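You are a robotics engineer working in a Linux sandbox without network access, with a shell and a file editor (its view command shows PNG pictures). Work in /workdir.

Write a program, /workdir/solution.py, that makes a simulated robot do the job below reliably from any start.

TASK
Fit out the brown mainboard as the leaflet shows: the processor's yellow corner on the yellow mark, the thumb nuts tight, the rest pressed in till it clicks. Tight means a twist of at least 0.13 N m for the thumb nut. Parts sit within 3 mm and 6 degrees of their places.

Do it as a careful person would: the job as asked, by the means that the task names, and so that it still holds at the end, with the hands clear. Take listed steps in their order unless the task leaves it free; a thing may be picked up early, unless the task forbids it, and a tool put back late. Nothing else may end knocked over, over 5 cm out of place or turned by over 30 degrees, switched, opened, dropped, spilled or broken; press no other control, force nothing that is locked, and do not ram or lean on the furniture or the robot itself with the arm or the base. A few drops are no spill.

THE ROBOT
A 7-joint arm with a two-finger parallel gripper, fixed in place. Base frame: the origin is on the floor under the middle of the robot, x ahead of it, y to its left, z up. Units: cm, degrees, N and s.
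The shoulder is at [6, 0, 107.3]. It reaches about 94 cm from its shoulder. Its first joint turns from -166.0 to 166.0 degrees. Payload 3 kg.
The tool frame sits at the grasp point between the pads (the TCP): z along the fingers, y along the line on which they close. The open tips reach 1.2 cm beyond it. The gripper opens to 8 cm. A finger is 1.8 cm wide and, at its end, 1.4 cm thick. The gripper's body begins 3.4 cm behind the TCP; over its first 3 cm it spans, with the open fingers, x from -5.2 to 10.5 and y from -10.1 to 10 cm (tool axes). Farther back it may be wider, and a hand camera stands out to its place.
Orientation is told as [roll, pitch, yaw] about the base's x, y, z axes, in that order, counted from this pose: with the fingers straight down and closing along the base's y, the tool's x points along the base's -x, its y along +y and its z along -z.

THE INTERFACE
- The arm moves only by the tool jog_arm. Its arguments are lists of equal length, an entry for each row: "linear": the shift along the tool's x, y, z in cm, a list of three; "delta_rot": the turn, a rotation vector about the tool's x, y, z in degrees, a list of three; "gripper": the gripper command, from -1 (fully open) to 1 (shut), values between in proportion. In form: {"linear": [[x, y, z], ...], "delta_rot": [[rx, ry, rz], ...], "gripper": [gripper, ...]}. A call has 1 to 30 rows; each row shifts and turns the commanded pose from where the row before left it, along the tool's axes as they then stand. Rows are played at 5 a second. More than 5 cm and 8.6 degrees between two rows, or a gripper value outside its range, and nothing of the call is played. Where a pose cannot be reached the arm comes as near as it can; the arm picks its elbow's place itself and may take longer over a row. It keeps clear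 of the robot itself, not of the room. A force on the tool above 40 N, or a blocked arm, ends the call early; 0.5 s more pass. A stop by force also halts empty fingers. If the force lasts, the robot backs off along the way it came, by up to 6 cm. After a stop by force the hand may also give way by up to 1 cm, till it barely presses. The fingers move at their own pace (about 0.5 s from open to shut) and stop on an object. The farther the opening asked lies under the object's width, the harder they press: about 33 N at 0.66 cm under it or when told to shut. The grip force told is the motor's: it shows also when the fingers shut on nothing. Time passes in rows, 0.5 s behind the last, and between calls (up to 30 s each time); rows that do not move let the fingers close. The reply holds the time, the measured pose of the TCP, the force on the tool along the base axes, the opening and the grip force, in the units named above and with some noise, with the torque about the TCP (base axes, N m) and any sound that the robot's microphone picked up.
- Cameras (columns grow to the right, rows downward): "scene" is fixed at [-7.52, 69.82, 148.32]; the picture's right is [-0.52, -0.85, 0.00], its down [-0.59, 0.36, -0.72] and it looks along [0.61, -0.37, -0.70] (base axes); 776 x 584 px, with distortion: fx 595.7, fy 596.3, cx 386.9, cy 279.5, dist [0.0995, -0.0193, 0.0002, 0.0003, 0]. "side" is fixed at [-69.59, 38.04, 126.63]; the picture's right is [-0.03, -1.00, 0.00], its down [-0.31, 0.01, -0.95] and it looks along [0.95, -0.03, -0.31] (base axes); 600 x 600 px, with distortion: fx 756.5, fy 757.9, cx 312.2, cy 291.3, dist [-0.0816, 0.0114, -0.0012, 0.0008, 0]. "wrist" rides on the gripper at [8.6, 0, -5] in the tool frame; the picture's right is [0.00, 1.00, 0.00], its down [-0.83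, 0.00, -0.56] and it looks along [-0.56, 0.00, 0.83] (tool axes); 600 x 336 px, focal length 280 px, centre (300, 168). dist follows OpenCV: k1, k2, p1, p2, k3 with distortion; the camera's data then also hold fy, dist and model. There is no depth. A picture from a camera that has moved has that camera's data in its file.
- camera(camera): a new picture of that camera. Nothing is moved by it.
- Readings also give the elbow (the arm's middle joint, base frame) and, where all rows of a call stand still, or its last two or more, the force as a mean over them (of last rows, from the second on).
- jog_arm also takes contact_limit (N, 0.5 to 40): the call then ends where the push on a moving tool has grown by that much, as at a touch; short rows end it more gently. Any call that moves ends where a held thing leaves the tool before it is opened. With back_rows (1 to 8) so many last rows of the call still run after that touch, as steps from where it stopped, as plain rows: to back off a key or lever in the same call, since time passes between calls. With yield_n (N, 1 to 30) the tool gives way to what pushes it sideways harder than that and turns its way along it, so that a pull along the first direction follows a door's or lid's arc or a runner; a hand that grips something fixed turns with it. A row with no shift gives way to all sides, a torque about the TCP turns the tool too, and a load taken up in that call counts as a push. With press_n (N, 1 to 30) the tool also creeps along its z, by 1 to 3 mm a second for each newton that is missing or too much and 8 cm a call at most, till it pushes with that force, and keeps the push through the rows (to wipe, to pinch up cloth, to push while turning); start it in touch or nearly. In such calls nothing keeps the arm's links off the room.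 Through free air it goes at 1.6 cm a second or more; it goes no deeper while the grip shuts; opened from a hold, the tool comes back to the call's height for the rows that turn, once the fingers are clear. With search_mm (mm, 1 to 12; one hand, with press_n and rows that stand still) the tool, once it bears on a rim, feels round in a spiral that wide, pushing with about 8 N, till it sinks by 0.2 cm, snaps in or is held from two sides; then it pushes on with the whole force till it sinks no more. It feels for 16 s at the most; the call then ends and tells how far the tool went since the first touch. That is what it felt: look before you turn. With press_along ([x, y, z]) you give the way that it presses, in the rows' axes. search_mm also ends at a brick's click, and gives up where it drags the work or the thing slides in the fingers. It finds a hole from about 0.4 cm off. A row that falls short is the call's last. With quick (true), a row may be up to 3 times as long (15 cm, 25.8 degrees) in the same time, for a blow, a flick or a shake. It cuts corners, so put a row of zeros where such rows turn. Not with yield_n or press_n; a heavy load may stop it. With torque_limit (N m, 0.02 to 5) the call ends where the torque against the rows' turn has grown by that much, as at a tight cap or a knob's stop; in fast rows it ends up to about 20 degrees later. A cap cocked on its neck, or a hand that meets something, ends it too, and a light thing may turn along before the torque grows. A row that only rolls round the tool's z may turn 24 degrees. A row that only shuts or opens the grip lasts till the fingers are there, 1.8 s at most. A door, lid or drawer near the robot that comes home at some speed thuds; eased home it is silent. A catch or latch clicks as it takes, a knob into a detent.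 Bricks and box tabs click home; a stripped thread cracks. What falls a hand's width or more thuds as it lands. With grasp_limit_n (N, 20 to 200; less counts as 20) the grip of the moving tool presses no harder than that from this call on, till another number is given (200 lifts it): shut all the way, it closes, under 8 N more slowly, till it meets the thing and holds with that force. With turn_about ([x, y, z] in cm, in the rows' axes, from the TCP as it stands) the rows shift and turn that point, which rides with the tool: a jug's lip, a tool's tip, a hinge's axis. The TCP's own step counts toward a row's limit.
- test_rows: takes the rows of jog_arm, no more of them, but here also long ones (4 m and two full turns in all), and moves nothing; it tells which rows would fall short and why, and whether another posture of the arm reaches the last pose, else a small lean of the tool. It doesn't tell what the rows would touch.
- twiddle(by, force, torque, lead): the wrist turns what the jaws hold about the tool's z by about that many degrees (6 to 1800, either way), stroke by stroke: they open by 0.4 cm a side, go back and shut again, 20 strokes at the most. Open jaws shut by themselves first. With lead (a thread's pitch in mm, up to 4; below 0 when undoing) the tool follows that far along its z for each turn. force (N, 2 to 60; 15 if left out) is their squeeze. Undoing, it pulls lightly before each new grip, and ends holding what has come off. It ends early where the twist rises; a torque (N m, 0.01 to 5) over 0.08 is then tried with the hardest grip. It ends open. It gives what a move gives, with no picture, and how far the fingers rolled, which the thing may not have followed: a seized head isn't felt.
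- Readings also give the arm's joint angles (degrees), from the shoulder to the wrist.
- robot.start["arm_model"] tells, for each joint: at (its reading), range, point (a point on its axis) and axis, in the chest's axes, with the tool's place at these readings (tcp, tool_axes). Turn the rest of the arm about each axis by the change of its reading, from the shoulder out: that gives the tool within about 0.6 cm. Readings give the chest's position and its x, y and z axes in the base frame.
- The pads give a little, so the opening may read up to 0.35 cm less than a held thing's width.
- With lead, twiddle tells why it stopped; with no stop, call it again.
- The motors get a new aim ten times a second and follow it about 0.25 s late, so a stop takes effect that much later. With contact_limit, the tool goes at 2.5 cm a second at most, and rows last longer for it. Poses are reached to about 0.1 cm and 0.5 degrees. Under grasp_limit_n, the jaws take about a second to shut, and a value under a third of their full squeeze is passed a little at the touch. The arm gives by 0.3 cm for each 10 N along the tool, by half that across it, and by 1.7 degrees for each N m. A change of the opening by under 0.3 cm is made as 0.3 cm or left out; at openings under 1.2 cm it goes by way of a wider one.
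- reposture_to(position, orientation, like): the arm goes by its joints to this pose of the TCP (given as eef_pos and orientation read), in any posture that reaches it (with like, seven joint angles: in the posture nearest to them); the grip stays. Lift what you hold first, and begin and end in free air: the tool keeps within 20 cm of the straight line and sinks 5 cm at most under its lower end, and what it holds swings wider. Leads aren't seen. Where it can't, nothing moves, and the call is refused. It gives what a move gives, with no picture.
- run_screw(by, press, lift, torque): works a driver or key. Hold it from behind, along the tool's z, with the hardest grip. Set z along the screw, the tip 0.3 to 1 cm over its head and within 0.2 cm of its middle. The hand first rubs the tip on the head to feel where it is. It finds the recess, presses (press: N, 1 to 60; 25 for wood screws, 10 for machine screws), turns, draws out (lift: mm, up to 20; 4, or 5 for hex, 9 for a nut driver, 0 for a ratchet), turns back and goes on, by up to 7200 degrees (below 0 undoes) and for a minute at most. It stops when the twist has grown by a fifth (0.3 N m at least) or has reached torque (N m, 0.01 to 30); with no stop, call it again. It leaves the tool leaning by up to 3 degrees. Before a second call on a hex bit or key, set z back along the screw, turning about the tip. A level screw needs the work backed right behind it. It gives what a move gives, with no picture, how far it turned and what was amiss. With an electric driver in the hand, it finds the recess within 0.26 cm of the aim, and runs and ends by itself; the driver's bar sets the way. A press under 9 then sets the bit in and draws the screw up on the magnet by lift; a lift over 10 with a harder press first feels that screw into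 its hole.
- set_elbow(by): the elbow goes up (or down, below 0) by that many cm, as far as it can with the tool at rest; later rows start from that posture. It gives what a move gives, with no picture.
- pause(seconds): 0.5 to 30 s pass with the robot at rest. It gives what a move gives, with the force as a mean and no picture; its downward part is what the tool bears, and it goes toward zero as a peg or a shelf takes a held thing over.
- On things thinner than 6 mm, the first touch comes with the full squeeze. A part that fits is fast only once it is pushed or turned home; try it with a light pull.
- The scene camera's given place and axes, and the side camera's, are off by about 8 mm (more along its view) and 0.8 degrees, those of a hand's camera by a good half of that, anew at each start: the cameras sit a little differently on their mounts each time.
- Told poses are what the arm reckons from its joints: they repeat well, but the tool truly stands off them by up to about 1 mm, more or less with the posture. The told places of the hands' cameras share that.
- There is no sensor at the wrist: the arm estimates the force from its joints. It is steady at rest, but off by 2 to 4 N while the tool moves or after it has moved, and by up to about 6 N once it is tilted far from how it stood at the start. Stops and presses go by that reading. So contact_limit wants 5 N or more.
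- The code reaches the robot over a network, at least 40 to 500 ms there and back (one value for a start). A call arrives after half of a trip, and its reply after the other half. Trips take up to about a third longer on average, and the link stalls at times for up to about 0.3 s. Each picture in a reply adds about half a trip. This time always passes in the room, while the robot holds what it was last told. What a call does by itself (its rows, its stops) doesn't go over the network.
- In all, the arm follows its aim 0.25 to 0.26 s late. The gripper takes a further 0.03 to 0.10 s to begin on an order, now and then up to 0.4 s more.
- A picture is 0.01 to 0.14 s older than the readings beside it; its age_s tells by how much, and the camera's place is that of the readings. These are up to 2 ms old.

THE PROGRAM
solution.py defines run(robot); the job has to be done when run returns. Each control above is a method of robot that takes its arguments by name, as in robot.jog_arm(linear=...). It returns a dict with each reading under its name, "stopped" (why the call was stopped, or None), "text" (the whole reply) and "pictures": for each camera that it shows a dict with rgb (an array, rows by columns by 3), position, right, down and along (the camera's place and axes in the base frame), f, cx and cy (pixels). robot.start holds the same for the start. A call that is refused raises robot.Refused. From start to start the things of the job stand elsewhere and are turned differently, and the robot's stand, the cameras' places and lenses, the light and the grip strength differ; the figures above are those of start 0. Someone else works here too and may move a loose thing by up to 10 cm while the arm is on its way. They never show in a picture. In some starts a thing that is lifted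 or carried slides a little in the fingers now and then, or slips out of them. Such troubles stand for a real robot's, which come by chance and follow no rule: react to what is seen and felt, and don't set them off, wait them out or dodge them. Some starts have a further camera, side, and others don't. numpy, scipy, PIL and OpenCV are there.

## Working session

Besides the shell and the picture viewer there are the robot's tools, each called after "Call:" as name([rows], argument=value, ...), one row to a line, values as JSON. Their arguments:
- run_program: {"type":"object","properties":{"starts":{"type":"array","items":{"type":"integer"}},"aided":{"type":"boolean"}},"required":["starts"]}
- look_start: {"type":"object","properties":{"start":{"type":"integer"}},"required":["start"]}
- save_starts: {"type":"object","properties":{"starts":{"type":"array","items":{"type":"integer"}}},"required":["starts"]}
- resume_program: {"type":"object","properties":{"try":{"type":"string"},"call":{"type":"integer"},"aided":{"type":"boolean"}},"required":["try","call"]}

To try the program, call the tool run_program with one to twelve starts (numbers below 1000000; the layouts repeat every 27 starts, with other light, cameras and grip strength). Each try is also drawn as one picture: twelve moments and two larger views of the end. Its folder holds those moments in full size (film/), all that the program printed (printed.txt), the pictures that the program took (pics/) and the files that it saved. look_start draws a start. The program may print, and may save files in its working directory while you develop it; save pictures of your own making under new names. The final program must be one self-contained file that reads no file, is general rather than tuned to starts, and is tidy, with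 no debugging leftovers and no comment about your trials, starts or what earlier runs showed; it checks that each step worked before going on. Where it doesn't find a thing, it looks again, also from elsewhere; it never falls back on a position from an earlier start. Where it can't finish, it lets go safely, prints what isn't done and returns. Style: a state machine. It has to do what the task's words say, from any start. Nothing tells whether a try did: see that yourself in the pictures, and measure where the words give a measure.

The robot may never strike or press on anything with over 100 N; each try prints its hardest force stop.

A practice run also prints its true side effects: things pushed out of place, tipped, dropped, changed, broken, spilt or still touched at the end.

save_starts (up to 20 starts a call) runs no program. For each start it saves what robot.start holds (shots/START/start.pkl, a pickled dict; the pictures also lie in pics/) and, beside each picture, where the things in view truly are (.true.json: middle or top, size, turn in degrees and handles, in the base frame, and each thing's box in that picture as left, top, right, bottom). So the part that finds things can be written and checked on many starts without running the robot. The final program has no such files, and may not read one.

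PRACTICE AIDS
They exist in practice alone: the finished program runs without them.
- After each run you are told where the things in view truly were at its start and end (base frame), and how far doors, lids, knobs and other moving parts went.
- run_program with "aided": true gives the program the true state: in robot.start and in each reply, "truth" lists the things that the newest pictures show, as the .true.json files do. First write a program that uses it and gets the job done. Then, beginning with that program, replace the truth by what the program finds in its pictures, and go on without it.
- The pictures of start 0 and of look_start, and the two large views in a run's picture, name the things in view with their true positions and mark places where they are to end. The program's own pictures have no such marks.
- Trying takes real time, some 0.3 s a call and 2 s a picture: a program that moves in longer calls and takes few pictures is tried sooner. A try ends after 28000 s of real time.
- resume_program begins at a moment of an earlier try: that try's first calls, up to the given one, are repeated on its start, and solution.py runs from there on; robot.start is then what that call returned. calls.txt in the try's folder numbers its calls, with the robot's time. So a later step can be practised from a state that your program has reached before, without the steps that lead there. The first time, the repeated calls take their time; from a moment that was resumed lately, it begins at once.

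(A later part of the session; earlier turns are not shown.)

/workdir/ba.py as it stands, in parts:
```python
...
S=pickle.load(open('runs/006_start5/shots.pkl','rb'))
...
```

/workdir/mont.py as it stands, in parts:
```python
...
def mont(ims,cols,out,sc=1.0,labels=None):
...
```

```bash
cd /workdir && ls && cat src/a_geom.py && cat src/b_arm.py && cat e4.py
```

```text
ba.py
ba5.npy
e1.py
e2.py
e3.py
e4.py
hand.py
meas.py
mont.py
pics
runs
shots
solution.py
src
start0
tab.py
view
xlib.py
"""Fit out the mainboard as its leaflet shows.

Lengths are in cm and angles in degrees. A pose is a 4 x 4 matrix. Unless said otherwise, places are
in the board's frame: origin in the middle of the board's top face, y towards its ports, z up.
"""
import itertools
from dataclasses import dataclass, field

import cv2
import numpy as np
from scipy.optimize import least_squares
from scipy.spatial.transform import Rotation

cv2.setNumThreads(1)

# ---------------------------------------------------------------------------------------------
# Geometry
# ---------------------------------------------------------------------------------------------

X, Y, Z = np.eye(3)
DOWN = np.diag([-1.0, 1.0, -1.0])       # the tool's axes at orientation [0, 0, 0]


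def unit(v):
    return v / np.maximum(np.linalg.norm(v, axis=-1, keepdims=True), 1e-9)


def turn(vector):
    """The rotation matrix (or matrices) of a rotation vector in degrees."""
    return Rotation.from_rotvec(np.asarray(vector, float), degrees=True).as_matrix()


def rotvec(matrix):
    return Rotation.from_matrix(matrix).as_rotvec(degrees=True)


def pose(place=(0, 0, 0), axes=np.eye(3)):
    place, axes = np.asarray(place, float), np.asarray(axes, float)
    out = np.zeros(np.broadcast_shapes(place.shape[:-1], axes.shape[:-2]) + (4, 4))
    out[..., :3, :3], out[..., :3, 3], out[..., 3, 3] = axes, place, 1
    return out


def inverse(t):
    return np.linalg.inv(t)


def apply(t, points):
    return np.asarray(points, float) @ t[:3, :3].T + t[:3, 3]


def shifted(t, by):
    return pose(t[..., :3, 3] + by, t[..., :3, :3])


def angle_between(a, b):
    return np.degrees(np.arccos(np.clip(np.sum(unit(a) * unit(b), axis=-1), -1, 1)))


def gap(a, b):
    """The distance and the angle between two poses."""
    return np.linalg.norm(a[:3, 3] - b[:3, 3]), np.linalg.norm(rotvec(a[:3, :3].T @ b[:3, :3]))


def swing(a, b):
    """The shortest turn that takes direction a to direction b, as a rotation vector."""
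    return unit(np.cross(a, b)) * angle_between(a, b)[..., None]


def heading(v):
    return np.degrees(np.arctan2(v[..., 1], v[..., 0]))


def tool_axes(yaw, tilt=0.0):
    """Fingers down and the camera on the -y side, tilted so as to raise the camera, then turned."""
    return turn(Z * (yaw + 90)) @ turn(Y * tilt) @ DOWN


@dataclass
class Boxes:
    """A set of oriented boxes: their poses and half sizes."""
    poses: np.ndarray
    halves: np.ndarray

    @staticmethod
    def of(spans):
        """From rows of (x0, x1, y0, y1, z0, z1)."""
        spans = np.array(spans, float).reshape(-1, 3, 2)
        return Boxes(pose(spans.mean(2)), np.abs(spans[..., 1] - spans[..., 0]) / 2)

    def at(self, t):
        """The boxes moved by one pose, or by each of several."""
        moved = (t.reshape(-1, 1, 4, 4) @ self.poses).reshape(-1, 4, 4)
        return Boxes(moved, np.tile(self.halves, (len(moved) // max(len(self.halves), 1), 1)))

    def __add__(self, other):
        return Boxes(np.concatenate([self.poses, other.poses]), np.concatenate([self.halves, other.halves]))

    def corners(self):
        signs = np.array(list(itertools.product((-1, 1), repeat=3)))
        local = self.halves[:, None] * signs
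        return (local @ self.poses[:, :3, :3].transpose(0, 2, 1) + self.poses[:, None, :3, 3]).reshape(-1, 3)

    def room(self, other, most=3.0):
        """For each box, its distance to the other boxes by separating axes; below 0 they overlap."""
        out = np.full(len(self.halves), most)
        reach_a, reach_b = ((np.abs(b.poses[:, :3, :3]) @ b.halves[..., None])[..., 0] for b in (self, other))
        apart = np.abs(self.poses[:, None, :3, 3] - other.poses[None, :, :3, 3]) - reach_a[:, None] - reach_b
        i, j = np.nonzero(apart.max(2) < most)
        if len(i):
            a, b = (t[:, :3, :3].transpose(0, 2, 1) for t in (self.poses[i], other.poses[j]))
            crossed = np.cross(a[:, :, None], b[:, None]).reshape(-1, 9, 3)
            axes = unit(np.concatenate([a, b, crossed], 1))
            between = np.abs(axes @ (self.poses[i, :3, 3] - other.poses[j, :3, 3])[..., None])
            for rows, half in ((a, self.halves[i]), (b, other.halves[j])):
                between = between - np.abs(axes @ rows.transpose(0, 2, 1)) @ half[..., None]
            between = np.where(np.linalg.norm(axes, axis=2) > 0.99, between[..., 0], -np.inf)
            np.minimum.at(out, i, between.max(1))
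        return out


# ---------------------------------------------------------------------------------------------
# The arm
# ---------------------------------------------------------------------------------------------

CAMERA_MOUNT = pose([8.62, 0.0, -5.04], np.array([[0, 1, 0], [-0.8268, 0, -0.5626], [-0.5626, 0, 0.8268]]).T)
FULL_OPENING = 8.0
TIP = 1.2                               # how far the finger tips reach beyond the TCP


def finger_boxes(opening):
    near = opening / 2
    return Boxes.of([(-w, w, side * (near + a), side * (near + b), z0, z1) for side in (1, -1)
                     for w, a, b, z0, z1 in ((0.9, 0, 1.4, -0.7, TIP), (1.0, 0.8, 2.0, -1.7, -0.7),
                                             (1.1, 1.2, 2.65, -3.4, -1.7))])


HAND_BOXES = Boxes.of([
    (-2.1, 2.1, -10.2, 10.2, -5.5, -3.4), (-2.7, 2.7, -10.2, 10.2, -10.5, -5.5),      # body
    (-5.25, -2.7, -2.5, 2.5, -8.0, -4.1), (2.7, 8.0, -0.7, 0.7, -9.8, -6.4),          # back block, stalk
    (-4.5, 4.5, -9.0, 4.5, -15.0, -10.5), (-5.0, 5.0, -5.0, 5.0, -27.0, -15.0),       # flange, wrist
]) + Boxes.of([(-1.3, 1.3, -1.3, 1.3, -2.4, 0.0)]).at(CAMERA_MOUNT)


class Kinematics:
    """Inverse kinematics from the arm's model, for many poses at once (base frame)."""

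    def __init__(self, start):
        model = start["arm_model"]
        chest = pose(start["chest position"], np.array(start["chest axes"]).T)
        self.at = np.array(model["at"], float)
        self.low, self.high = np.array(model["range"], float).T + [[5], [-5]]
        self.low[3] = 36.0              # straighter than this, the elbow gains no reach
        self.points = apply(chest, model["point"])
        self.axes = unit(np.array(model["axis"]) @ chest[:3, :3].T)
        self.tool = chest @ pose(model["tcp"], turn(rotvec(np.array(model["tool_axes"]).T)))
        self.shoulder = self.points[0]

    def forward(self, joints):
        """The tool's poses, and each joint's point and axis."""
        t = np.tile(np.eye(4), (len(joints), 1, 1))
        points, axes = [], []
        for k, (point, axis) in enumerate(zip(self.points, self.axes)):
            points.append(t[:, :3, :3] @ point + t[:, :3, 3])
            axes.append(t[:, :3, :3] @ axis)
            r = turn((joints[:, k] - self.at[k])[:, None] * axis)
            t = t @ pose(point - r @ point, r)
        return t @ self.tool, np.stack(points, 1), np.stack(axes, 1)

    def solve(self, tools):
        """Joint angles with the elbow up, whether they reach the poses, and the joints' points."""
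        azimuth = heading(tools[:, :3, 3] - self.shoulder)
        roll = (azimuth - split_axes(tools[:, :3, :3])[1] + 225) % 360 - 225
        joints = np.tile([0, 30.0, 0, 100, 0, 50, 0], (len(tools), 1))
        joints[:, 0], joints[:, 6] = azimuth, roll
        for step in range(22):
            reached, points, axes = self.forward(joints)
            error = np.c_[tools[:, :3, 3] - reached[:, :3, 3],
                          20 * np.radians(rotvec(tools[:, :3, :3] @ reached[:, :3, :3].transpose(0, 2, 1)))]
            jacobian = np.concatenate([np.cross(axes, reached[:, None, :3, 3] - points), 20 * axes], 2)
            jacobian = jacobian * np.array([1, 1, 0.5, 1, 1, 1, 1])[:, None]
            square = jacobian.transpose(0, 2, 1) @ jacobian + np.eye(6) * (20.0 if step < 4 else 0.5)
            change = np.degrees(jacobian @ np.linalg.solve(square, error[..., None]))[..., 0]
            change *= [1, 1, 0.5, 1, 1, 1, 1] / np.maximum(1, np.abs(change).max(1, keepdims=True) / 25)
            joints = np.clip(joints + change, self.low, self.high)
        return joints, np.linalg.norm(error, axis=1) < 0.1, points


def split_axes(axes):
    """Tool axes as a lean from straight down (rotation vector) that follows a yaw."""
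    lean = swing(np.broadcast_to(-Z, axes[..., 2].shape), axes[..., 2])
    upright = np.swapaxes(turn(lean), -1, -2) @ axes
    return lean, heading(-upright[..., 0])


class Arm:
    """Moves the tool to poses in the board's frame and keeps the latest readings."""

    def __init__(self, robot):
        self.robot = robot
        self.kinematics = Kinematics(robot.start)
        self.frame = np.eye(4)          # the board's frame in the base frame
        self.mount = np.eye(4)          # the true wrist camera in the told one
        self.bias = np.zeros(3)         # what the TCP's reading lacks against the camera's
        self.opening = FULL_OPENING
        self.reply = robot.start
        self.aim = self.read()          # the commanded pose, base frame
        self.sounds = []

    def read(self):
        axes = Rotation.from_euler("xyz", self.reply["orientation"], degrees=True).as_matrix() @ DOWN
        return pose(np.array(self.reply["eef_pos"]) + self.bias, axes)

    @property
    def tool(self):
        return inverse(self.frame) @ self.read()

    @property
    def target(self):
        return inverse(self.frame) @ self.aim

    @property
    def width(self):
        return self.reply["grip_width"]

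    @property
    def force(self):
        return np.array(self.reply["contact_force"]) @ self.frame[:3, :3]

    def call(self, name, **arguments):
        self.reply = getattr(self.robot, name)(**arguments)
        if self.reply.get("sound"):
            self.sounds.append(self.reply["sound"])
        return self.reply

    def solve(self, tools):
        joints, reached, points = self.kinematics.solve(self.frame @ tools.reshape(-1, 4, 4))
        return joints, reached, apply(inverse(self.frame), points)

    def line(self, start, end, step=4.5, angle=8.0):
        """Poses from start to end, turning the way that the last joint's range allows."""
        ends = np.array([start, end])
        lean, yaw = split_axes(ends[:, :3, :3])
        if gap(start, end)[1] < 20:
            yaw[1] = yaw[0] + (yaw[1] - yaw[0] + 180) % 360 - 180
        else:
            azimuth = heading(ends[:, :3, 3] - apply(inverse(self.frame), self.kinematics.shoulder))
            azimuth[1] = azimuth[0] + (azimuth[1] - azimuth[0] + 180) % 360 - 180
            yaw += 360 * np.round((azimuth - self.solve(ends)[0][:, 6] - yaw) / 360)
        turned = 1.12 * np.hypot(np.linalg.norm(lean[1] - lean[0]), yaw[1] - yaw[0])
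        count = max(1, int(np.ceil(max(gap(start, end)[0] / step, turned / angle) - 1e-6)))
        s = np.arange(1, count + 1)[:, None] / count
        axes = turn(lean[0] + s * (lean[1] - lean[0])) @ turn(Z * (yaw[0] + s * (yaw[1] - yaw[0]))) @ DOWN
        return pose(start[:3, 3] + s * (end[:3, 3] - start[:3, 3]), axes)

    def play(self, poses, **options):
        """Runs through the poses, one a row. Returns why the arm stopped early, or None."""
        for first in range(0, len(poses), 30):
            chunk = self.frame @ np.array(poses[first:first + 30])
            steps = inverse(np.concatenate([self.aim[None], chunk[:-1]])) @ chunk
            command = float(np.clip(1 - 2 * self.opening / FULL_OPENING, -1, 1))
            self.call("jog_arm", linear=steps[:, :3, 3].tolist(), delta_rot=rotvec(steps[:, :3, :3]).tolist(),
                      gripper=[command] * len(chunk), **options)
            self.aim = chunk[-1]
            if self.reply["stopped"]:
                self.aim = self.read()
                return self.reply["stopped"]
        return None

    def move(self, end, step=4.5, angle=8.0, rest=0, **options):
        return self.play(list(self.line(self.target, end, step, angle)) + [end] * rest, **options)

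    def set_fingers(self, opening, **options):
        self.opening = opening
        return self.play([self.target], **options)

    def picture(self):
        """The wrist camera's picture; its place also sets the TCP's reading right."""
        data = self.robot.camera(camera="wrist")["pictures"]["wrist"]
        self.bias = (told_pose(data) @ inverse(CAMERA_MOUNT))[:3, 3] - self.reply["eef_pos"]
        return data


def told_pose(data):
    return pose(data["position"], turn(rotvec(np.array([data["right"], data["down"], data["along"]]).T)))

import pickle,time
def run(robot):
    arm=Arm(robot); shots=[]
    truth=robot.start['truth']; truth=truth['things'] if isinstance(truth,dict) else truth
    if isinstance(truth,dict): truth=sum((v['things'] if isinstance(v,dict) else v for v in truth.values()),[])
    m=sorted([t for t in truth if t['name']=='memory stick'],key=lambda t:t['centre'][0])[0]
    arm.frame=pose([m['centre'][0]-27.0,m['centre'][1]+13.9,74.96],turn(Z*-45))
    obst=Boxes.of([(-60,60,-20,40,-5,-1.56),(-13,13,-12,12,-2,3.2),(-30,-10,-17,17,-2,5.4),(13,46,-17,15,-2,2.4)])+Boxes.of([(-24,20,0,3,0,31)]).at(pose([0,16,-3],turn(X*-27)))
    def look(tag,aim,d,yaw,tilt,free=True):
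        c=[(abs(dy)/60+abs(dt)/12+dd/3,yaw+dy,tilt+dt,d+dd) for dy in((0,30,-30,60,-60,90,-90,180) if free else (0,15,-15)) for dt in(0,-10,-20,-30,-40,10) for dd in(0,2,4,7)]
        c.sort()
        T=np.array([pose(aim,tool_axes(y,t)@CAMERA_MOUNT[:3,:3])@pose(-Z*dd)@inverse(CAMERA_MOUNT) for _,y,t,dd in c])
        ok=arm.solve(T)[1]&((HAND_BOXES+finger_boxes(8)).at(T).room(obst).reshape(len(T),-1).min(1)>.8)
        if not ok.any(): print('none',tag); return
        k=np.argmax(ok); T=T[k]
        a=arm.target; h=max(a[2,3],T[2,3],11)
        a1=a.copy(); a1[2,3]=h; b1=T.copy(); b1[2,3]=h
        path=list(arm.line(a,a1))*int(h>a[2,3]+.1)+list(arm.line(a1,b1))+list(arm.line(b1,T))*int(h>T[2,3]+.1)+[T]
        st=arm.play(path)
        print(tag,c[k][1:],np.round(gap(T,arm.tool),2),st,arm.reply['joint angles'],arm.solve(T)[0][0].round(),arm.reply['clock'])
        d=dict(arm.picture()); d['tag']=tag; d['reply']={k:v for k,v in arm.reply.items() if k not in('pictures','truth')}; shots.append(d)
    look('cal',[0,0,0],28,0,20,False)
    look('cal',[0,1,0],20,90,15,False)
    look('cal',[0,1,0],20,180,5,False)
    look('cal',[0,0,0],20,0,-22,False)
    look('cal',[0,1,0],20,-90,15,False)
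    look('L',[-25,-1,-1.5],26,-90,15); look('L',[-32,-1,-1.5],33,0,20); look('L',[-37,-1,-1.5],26,90,20)
    def near(names):
        for t in truth:
            if t['name'] in names:
                p=apply(inverse(arm.frame),t['centre']); big=t['name'] in('graphics card','memory stick')
                look(t['name'],p,19 if big else 14.5,0,5)
                if 'card' in t['name']: look(t['name'],p,19 if big else 14.5,-90,5)
    near(['graphics card','network card','narrow heat sink','blue drive','square heat sink','coin cell'])
    look('R',[22,-1,-1.5],26,90,15); look('R',[29,-1,-1.5],33,0,20); look('R',[35,-1,-1.5],26,-90,20)
    near(['processor','finned cooler','orange fan','thumb nut','memory stick'])
    for d in shots: d['rgb']=cv2.imencode('.png',d['rgb'])[1]
    pickle.dump(dict(shots=shots,truth=truth,frame=arm.frame,start=robot.start),open('survey.pkl','wb'))
```

```bash
cd /workdir && cat meas.py mont.py; ls runs; ls runs/004_start5/pics | head -50; cat shots/0/pics/000_scene.true.json | head -c 5000
```

```text
from ba import *
from mont import mont
xb=np.load('ba5.npy')
def ccam(w,x=xb):
    p,C=cam(w); return p+C@np.array([-.31,-.42,-.17]), C@Rot.from_rotvec(np.radians([-.048,.228,.254])).as_matrix()
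CS=[ccam(w) for w in S]
def plane(ids,ax,val,box,s,grid=1,gain=1.,gamma=1.,mode='med'):
    a,b=np.meshgrid(np.arange(box[0],box[1],s),np.arange(box[3],box[2],-s))
    f=np.full_like(a,val)
    P=np.dstack({2:[a,b,f],1:[a,f,b],0:[f,a,b]}[ax])
    st=[]
    for i in ids:
        uv=proj(CS[i],P).astype(np.float32)
        o=cv2.remap(S[i]['rgb'],uv[...,0],uv[...,1],cv2.INTER_CUBIC).astype(np.float32)
        bad=(uv[...,0]<0)|(uv[...,0]>599)|(uv[...,1]<0)|(uv[...,1]>335)|((uv[...,1]>265)&(np.abs(np.abs(uv[...,0]-300)-165)<75))|(((P-CS[i][0])@CS[i][1])[...,2]<1)
        o[bad]=np.nan; st.append(o)
    import warnings; warnings.simplefilter('ignore')
    o=np.nan_to_num(np.nanmedian(st,0) if mode=='med' else np.nanmean(st,0))
    o=np.clip(255*(np.clip(o,0,255)*gain/255)**gamma,0,255).astype(np.uint8)[:,:,::-1].copy()
    g=o.copy()
    for t in np.arange(np.ceil(box[0]/grid)*grid,box[1],grid):
        x=int(round((t-box[0])/s)); cv2.line(g,(x,0),(x,9999),(0,255,255),1); cv2.putText(o,f'{t:g}',(x+2,o.shape[0]-4),0,.4,(0,0,255),1)
    for t in np.arange(np.ceil(box[2]/grid)*grid,box[3],grid):
        y=int(round((box[3]-t)/s)); cv2.line(g,(0,y),(9999,y),(0,255,255),1); cv2.putText(o,f'{t:g}',(2,y-2),0,.4,(0,0,255),1)
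    return cv2.addWeighted(o,.75,g,.25,0)
def crop(i,P,r,size=480,gamma=.7):
    c=CS[i]; uv=proj(c,np.array(P,float)); d=np.linalg.norm(c[0]-P)
    # virtual camera looking at P, upright
    a=(P-c[0])/d; rt=np.cross(a,[0,0,1.]); rt/=np.linalg.norm(rt); dn=np.cross(a,rt)
    x,y=np.meshgrid(np.linspace(-r,r,size),np.linspace(-r*.75,r*.75,size*3//4))
    uv=proj(c,P+x[...,None]*rt+y[...,None]*dn).astype(np.float32)
    o=cv2.remap(S[i]['rgb'],uv[...,0],uv[...,1],cv2.INTER_CUBIC)
    return (255*(o/255.)**gamma).astype(np.uint8)[:,:,::-1].copy()
def seen(P,n=6,ids=None):
    P=np.array(P,float); o=[]
    for i in ids or range(len(S)):
        q=(P-CS[i][0])@CS[i][1]; uv=proj(CS[i],P)
        if q[2]>2 and 25<uv[0]<575 and 15<uv[1]<260: o.append((q[2],i))
    return [i for _,i in sorted(o)[:n]]
import sys,cv2,numpy as np
def mont(ims,cols,out,sc=1.0,labels=None):
    ims=[cv2.resize(i,None,fx=sc,fy=sc,interpolation=cv2.INTER_CUBIC if sc>1 else cv2.INTER_AREA) for i in ims]
    h=max(i.shape[0] for i in ims); w=max(i.shape[1] for i in ims)
    rows=(len(ims)+cols-1)//cols
    o=np.zeros((rows*h,cols*w,3),np.uint8)
    for k,i in enumerate(ims):
        if i.ndim==2: i=cv2.cvtColor(i,cv2.COLOR_GRAY2BGR)
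        i=i.copy()
        if labels: cv2.putText(i,str(labels[k]),(4,16),0,.55,(0,255,255),1,cv2.LINE_AA)
        o[k//cols*h:k//cols*h+i.shape[0],k%cols*w:k%cols*w+i.shape[1]]=i
    cv2.imwrite(out,o,[cv2.IMWRITE_JPEG_QUALITY,92] if out.endswith('jpg') else [])
if __name__=='__main__':
    fs=sys.argv[4:]
    mont([cv2.imread(f) for f in fs],int(sys.argv[2]),sys.argv[1],float(sys.argv[3]),[f.split('/')[-1][:-4] for f in fs])
003_start5
004_start5
005_start5
006_start5
007_start5
007_start6
008_start0
008_start1
008_start12
008_start13
008_start17
008_start18
008_start2
008_start22
008_start24
008_start26
008_start3
008_start7
000_scene.json
000_scene.png
000_side.json
000_side.png
000_wrist.json
000_wrist.png
003_wrist.json
003_wrist.png
006_wrist.json
006_wrist.png
008_wrist.json
008_wrist.png
010_wrist.json
010_wrist.png
013_wrist.json
013_wrist.png
015_wrist.json
015_wrist.png
017_wrist.json
017_wrist.png
020_wrist.json
020_wrist.png
022_wrist.json
022_wrist.png
024_wrist.json
024_wrist.png
027_wrist.json
027_wrist.png
029_wrist.json
029_wrist.png
{"time_s": 0.0, "things": [{"name": "processor", "centre": [67.2, 15.6, 74.4], "size": [3.8, 4.5, 0.4], "yaw": -45.0, "tilt": 0, "foot_top_z": [74.2, 74.6], "box": [421, 214, 446, 229]}, {"name": "finned cooler", "centre": [77.0, 22.4, 75.0], "size": [9.2, 9.2, 3.2], "yaw": -43.0, "tilt": 0, "foot_top_z": [73.4, 76.6], "box": [352, 189, 405, 225]}, {"name": "thumb nut", "centre": [68.2, 9.1, 75.3], "size": [1.8, 1.8, 3.8], "yaw": 65.0, "tilt": 0, "foot_top_z": [73.4, 77.2], "box": [453, 195, 463, 214]}, {"name": "thumb nut", "centre": [73.4, 2.5, 75.3], "size": [1.8, 1.8, 3.8], "yaw": -101.0, "tilt": 0, "foot_top_z": [73.4, 77.2], "box": [464, 172, 473, 191]}, {"name": "thumb nut", "centre": [86.5, 14.6, 75.3], "size": [1.8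, 1.8, 3.8], "yaw": -43.0, "tilt": 0, "foot_top_z": [73.4, 77.2], "box": [384, 159, 392, 178]}, {"name": "thumb nut", "centre": [80.3, 1.7, 75.3], "size": [1.8, 1.8, 3.8], "yaw": -45.0, "tilt": 0, "foot_top_z": [73.4, 77.2], "box": [449, 156, 458, 174]}, {"name": "orange fan", "centre": [82.2, 7.8, 74.1], "size": [5.8, 5.8, 1.4], "yaw": -127.0, "tilt": 0, "foot_top_z": [73.4, 74.8], "box": [411, 163, 439, 185]}, {"name": "memory stick", "centre": [88.2, 21.1, 75.2], "size": [13.3, 0.6, 3.6], "yaw": -45.0, "tilt": 0, "foot_top_z": [73.4, 77.0], "box": [347, 150, 367, 197]}, {"name": "memory stick", "centre": [91.1, 23.9, 75.2], "size": [13.3, 0.6, 3.6], "yaw": -45.0, "tilt": 0, "foot_top_z": [73.4, 77.0], "box": [329, 148, 351, 194]}, {"name": "graphics card", "centre": [47.4, 49.9, 76.8], "size": [1.7, 14.7, 6.8], "yaw": -45.0, "tilt": 0, "foot_top_z": [73.4, 80.2], "box": [271, 322, 367, 369]}, {"name": "network card", "centre": [29.9, 54.2, 74.1], "size": [1.5, 5.9, 5.6], "yaw": 143.0, "tilt": 90, "foot_top_z": [73.4, 74.9], "box": [324, 443, 370, 487]}, {"name": "blue drive", "centre": [51.8, 62.6, 74.0], "size": [2.2, 8.0, 1.2], "yaw": -136.0, "tilt": 0, "foot_top_z": [73.4, 74.6], "box": [215, 356, 253, 401]}, {"name": "square heat sink", "centre": [38.7, 57.3, 74.1], "size": [3.8, 3.8, 1.5], "yaw": 46.0, "tilt": 0, "foot_top_z": [73.4, 74.9], "box": [284, 406, 319, 440]}, {"name": "narrow heat sink", "centre": [33.3, 67.2, 72.7], "size": [1.4, 4.6, 2.0], "yaw": 130.0, "tilt": 90, "foot_top_z": [72.0, 73.4], "box": [231, 479, 271, 510]}, {"name": "coin cell", "centre": [37.8, 44.2, 74.4], "size": [2.0, 0.3, 2.0], "yaw": -45.0, "tilt": 0, "foot_top_z": [73.4, 75.4], "box": [381, 381, 386, 394]}]}
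```

View /workdir/start0/pics/000_scene.png

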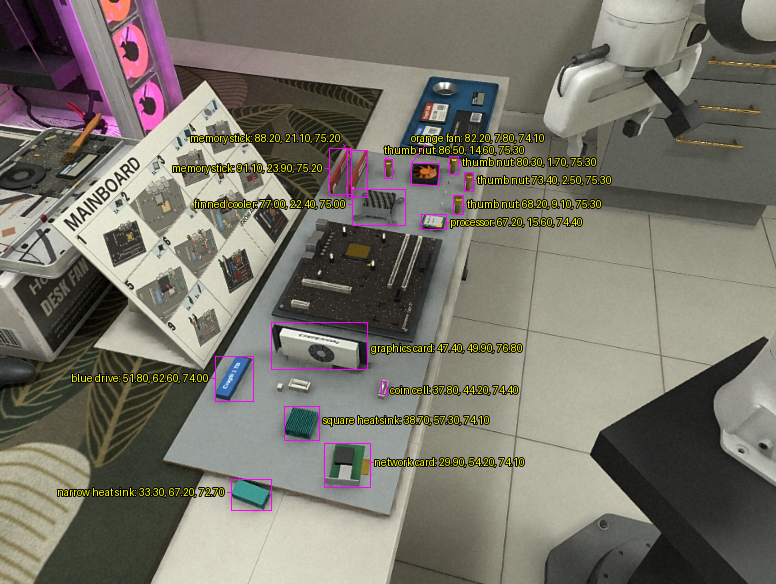

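```bash
cd /workdir && cat > sv.py <<'E'
import pickle,sys,cv2,numpy as np
from mont import mont
def load(s,run=None):
    import glob
    f=sorted(glob.glob(f'runs/*_start{s}/survey.pkl'))[-1]
    D=pickle.load(open(f,'rb'))
    for d in D['shots']: d['rgb']=cv2.imdecode(d['rgb'],1)
    return D
if __name__=='__main__':
    D=load(int(sys.argv[1])); S=D['shots']; a,b=int(sys.argv[2]),int(sys.argv[3])
    mont([d['rgb'][:,:,::-1] for d in S[a:b]],3,'view/sv.jpg',1.0,[f"{i} {d['tag']}" for i,d in list(enumerate(S))[a:b]])
    print(len(S))
E
python sv.py 22 0 15; cat ba.py
```

```text
28
import pickle,numpy as np,cv2,sys
from xlib import *
from scipy.optimize import least_squares
from scipy.sparse import lil_matrix
S=pickle.load(open('runs/006_start5/shots.pkl','rb'))
B=np.array([50.55,38.55,0]); M=rot('z',-45)
def cam(w):
    C=np.array([w['right'],w['down'],w['along']]).T
    U,_,V=np.linalg.svd(C); C=U@V
    return M.T@(w['position']-B), M.T@C
def proj(c,P):
    q=(P-c[0])@c[1]; return q[...,:2]/q[...,2:]*280.3+[299.5,167.5]
def back(c,uv,z):
    d=np.c_[(uv-[299.5,167.5])/280.3,np.ones(len(uv))]@c[1].T
    return c[0]+d*((z-c[0][2])/d[:,2:])
def ortho(w,c,z,box,s):
    u,v=np.meshgrid(np.arange(box[0],box[1],s),np.arange(box[3],box[2],-s))
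    uv=proj(c,np.dstack([u,v,np.full_like(u,z)])).astype(np.float32)
    return cv2.remap(w['rgb'],uv[...,0],uv[...,1],cv2.INTER_CUBIC)
if __name__=='__main__':
  sel=list(range(15))+[15,16,17,18,19,20,28,29,30,31,32,34,35]; S=[S[i] for i in sel]; idx=list(range(len(S)))
  sift=cv2.SIFT_create(contrastThreshold=.02)
  F=[]
  for i in idx:
    c=cam(S[i]); o=ortho(S[i],c,75,(-14,14,-13,13),.04)
    k,d=sift.detectAndCompute(cv2.cvtColor(o,cv2.COLOR_RGB2GRAY),None)
    P=np.array([[-14+x.pt[0]*.04,13-x.pt[1]*.04,75] for x in k]); uv=proj(c,P)
    ok=(uv[:,1]<262)&(uv[:,1]>4)&(uv[:,0]>4)&(uv[:,0]<595)
    F.append((P[ok],uv[ok],d[ok]))
  par={}
  def find(a):
    while par.setdefault(a,a)!=a: a=par[a]
    return a
  for i in idx:
    for j in idx[:i]:
      m=[a for a,b in cv2.BFMatcher().knnMatch(F[i][2],F[j][2],k=2) if a.distance<.8*b.distance and np.linalg.norm(F[i][0][a.queryIdx]-F[j][0][a.trainIdx])<2]
      if len(m)<12: continue
      H,inl=cv2.findHomography(np.array([F[i][0][a.queryIdx][:2] for a in m]),np.array([F[j][0][a.trainIdx][:2] for a in m]),cv2.RANSAC,.05)
      if H is None or inl.sum()<10: continue
      for a,o in zip(m,inl[:,0]):
        if o: par[find((i,a.queryIdx))]=find((j,a.trainIdx))
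  T={}
  for a in list(par): T.setdefault(find(a),[]).append(a)
  T=[t for t in T.values() if len(t)>=3 and len({a for a,b in t})==len(t)]
  print(len(T))
  ci=np.array([a for t in T for a,b in t]); pi=np.array([k for k,t in enumerate(T) for a in t]); uv=np.array([F[a][1][b] for t in T for a,b in t])
  print(np.bincount(ci,minlength=len(S)))
  C0=[cam(S[i]) for i in idx]
  def res(x,cams,free):
    P=np.zeros((len(ci),3))
    cs=[]
    for i in idx:
        p,C=cams[i]; p=p+C@x[:3]; C=C@Rot.from_rotvec(x[3:6]).as_matrix()
        if free: p=p+x[7+6*i:10+6*i]; C=Rot.from_rotvec(x[10+6*i:13+6*i]).as_matrix()@C
        cs.append((p,C)); P[ci==i]=back((p,C),uv[ci==i],x[6])
    m=np.array([np.bincount(pi,P[:,k]) for k in(0,1)]).T/np.bincount(pi)[:,None]
    r=np.zeros((len(ci),2))
    for i in idx: r[ci==i]=proj(cs[i],np.c_[m,np.full(len(m),x[6])][pi[ci==i]])-uv[ci==i]
    r=r.ravel()/.2
    if free: r=np.r_[r,(x[7:].reshape(-1,6)/[.04,.04,.04,.001,.001,.001]).ravel()]
    return r
  np.set_printoptions(suppress=True,precision=3,linewidth=150)
  Tc=np.array([[0,1,0],[-.8268,0,-.5626],[-.5626,0,.8268]]).T
  C1=[(M.T@(S[i]['eef'][0]+S[i]['eef'][1]@[8.62,-.03,-5.035]-B),C0[i][1]) for i in idx]
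  for cams in (C1,C0):
    r=least_squares(res,np.r_[np.zeros(6),75],args=(cams,False),loss='soft_l1'); print(r.x[:3],np.degrees(r.x[3:6]),r.x[6],'rms px',np.median(np.abs(r.fun))*1.48*.2)
  r=least_squares(res,np.r_[r.x,np.zeros(6*len(S))],args=(C0,True),loss='soft_l1',x_scale='jac'); print(r.x[:3],np.degrees(r.x[3:6]),r.x[6],'rms px',np.median(np.abs(r.fun))*1.48*.2)
  print(np.c_[r.x[7:].reshape(-1,6)*[1,1,1,57.3,57.3,57.3],[a[0]-b[0] for a,b in zip(C1,C0)]])
  np.save('ba5.npy',r.x)
```

View /workdir/view/sv.jpg

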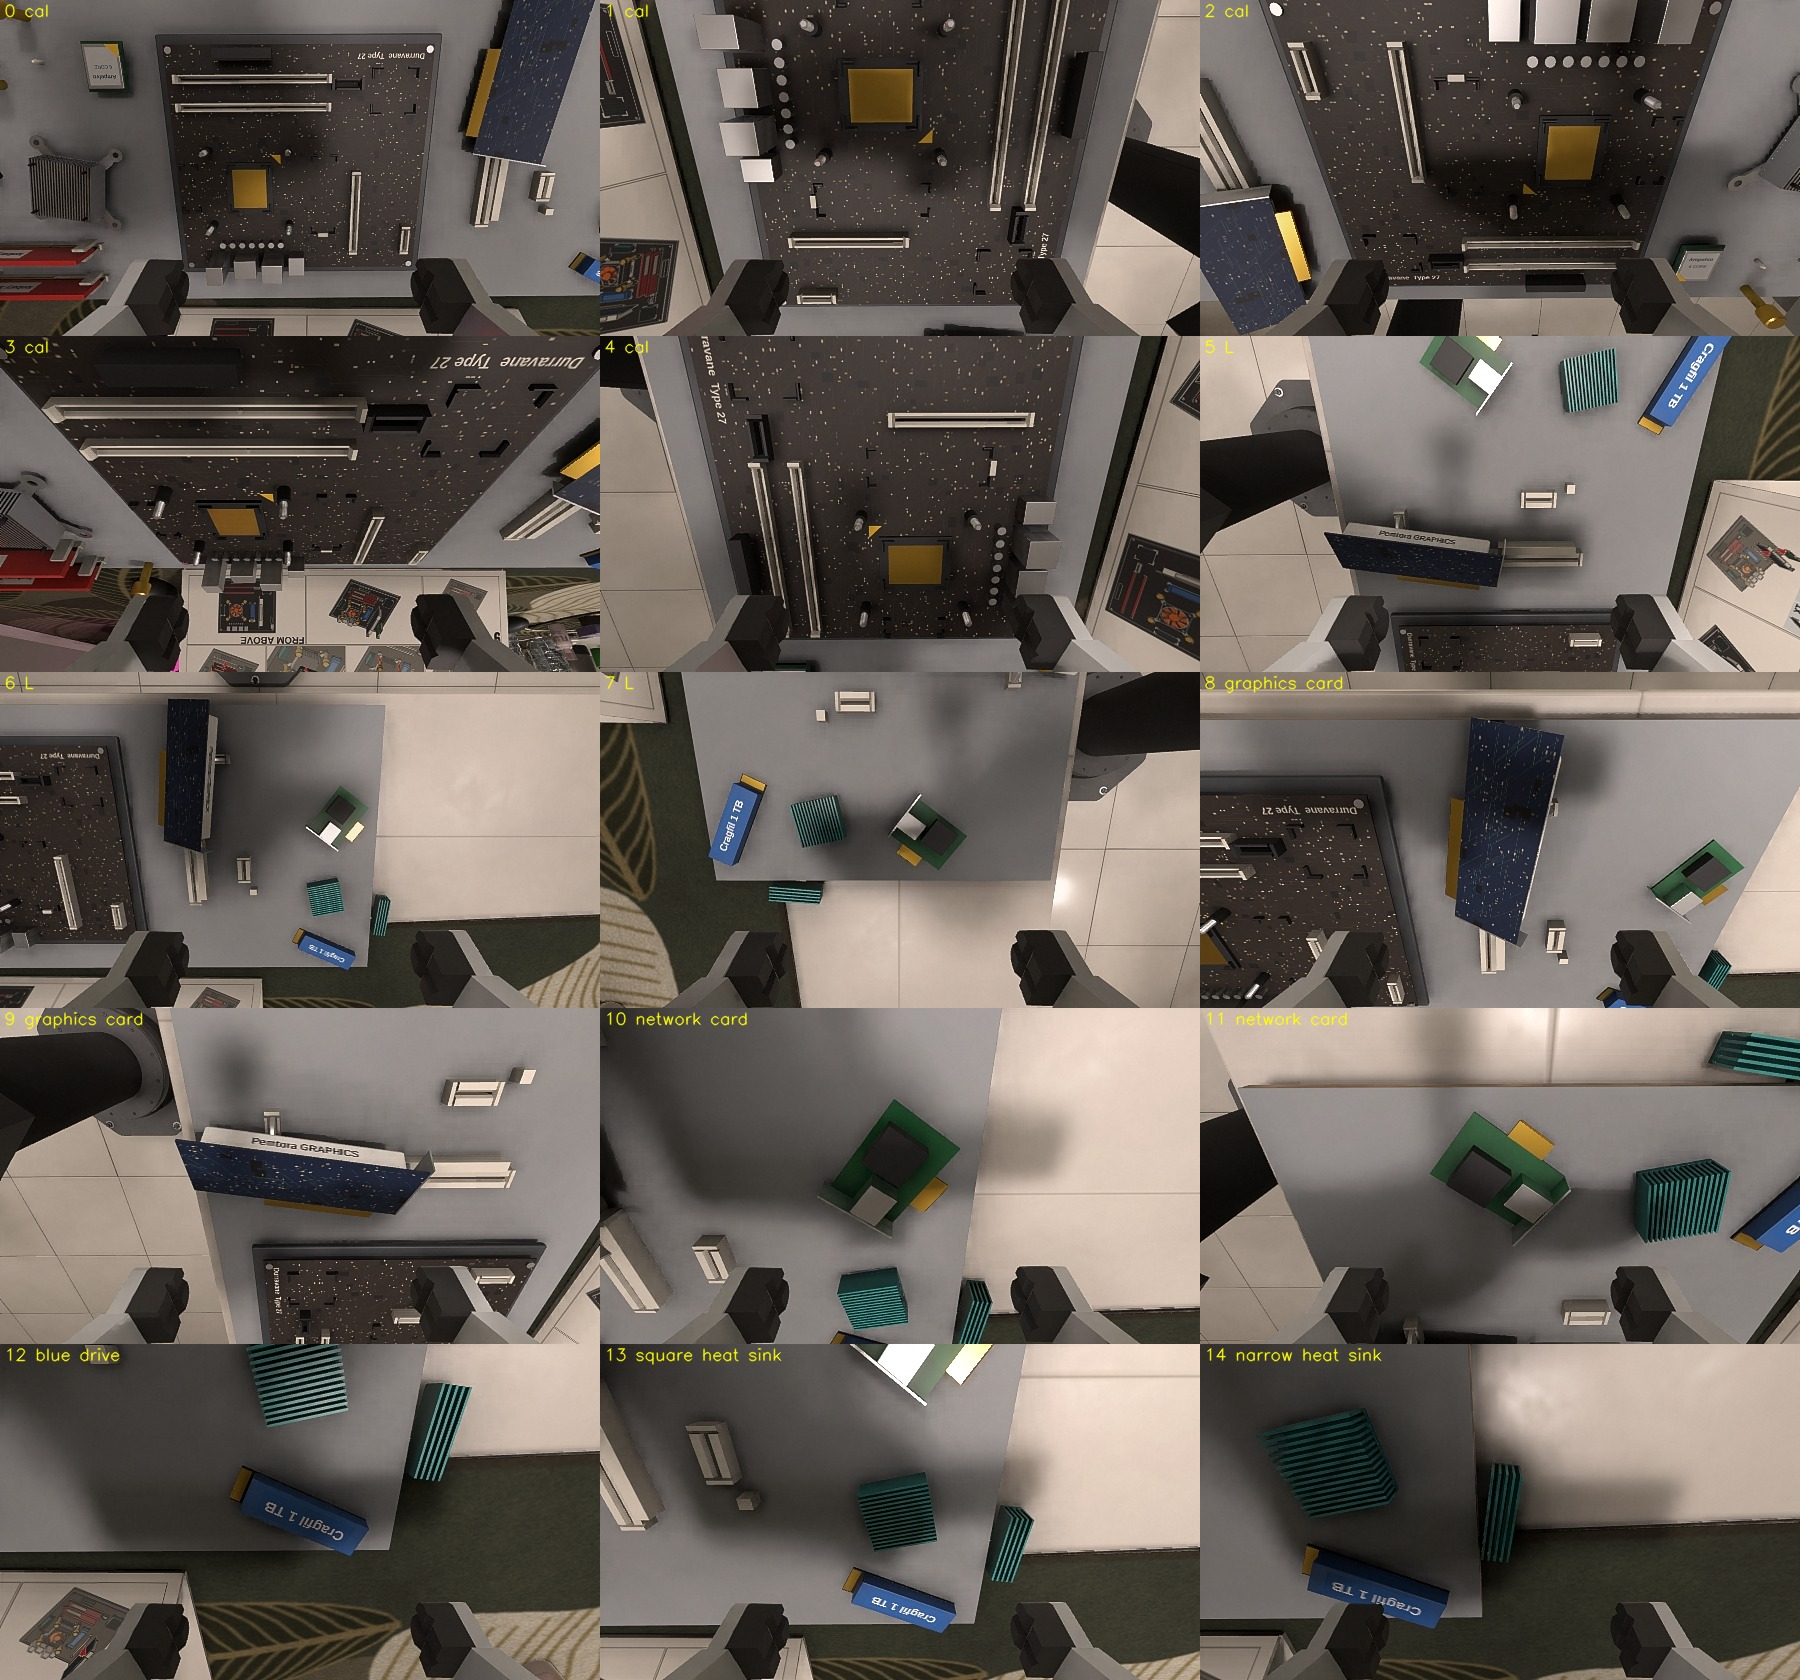

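```bash
cd /workdir && python sv.py 22 15 30
```

```text
28
```

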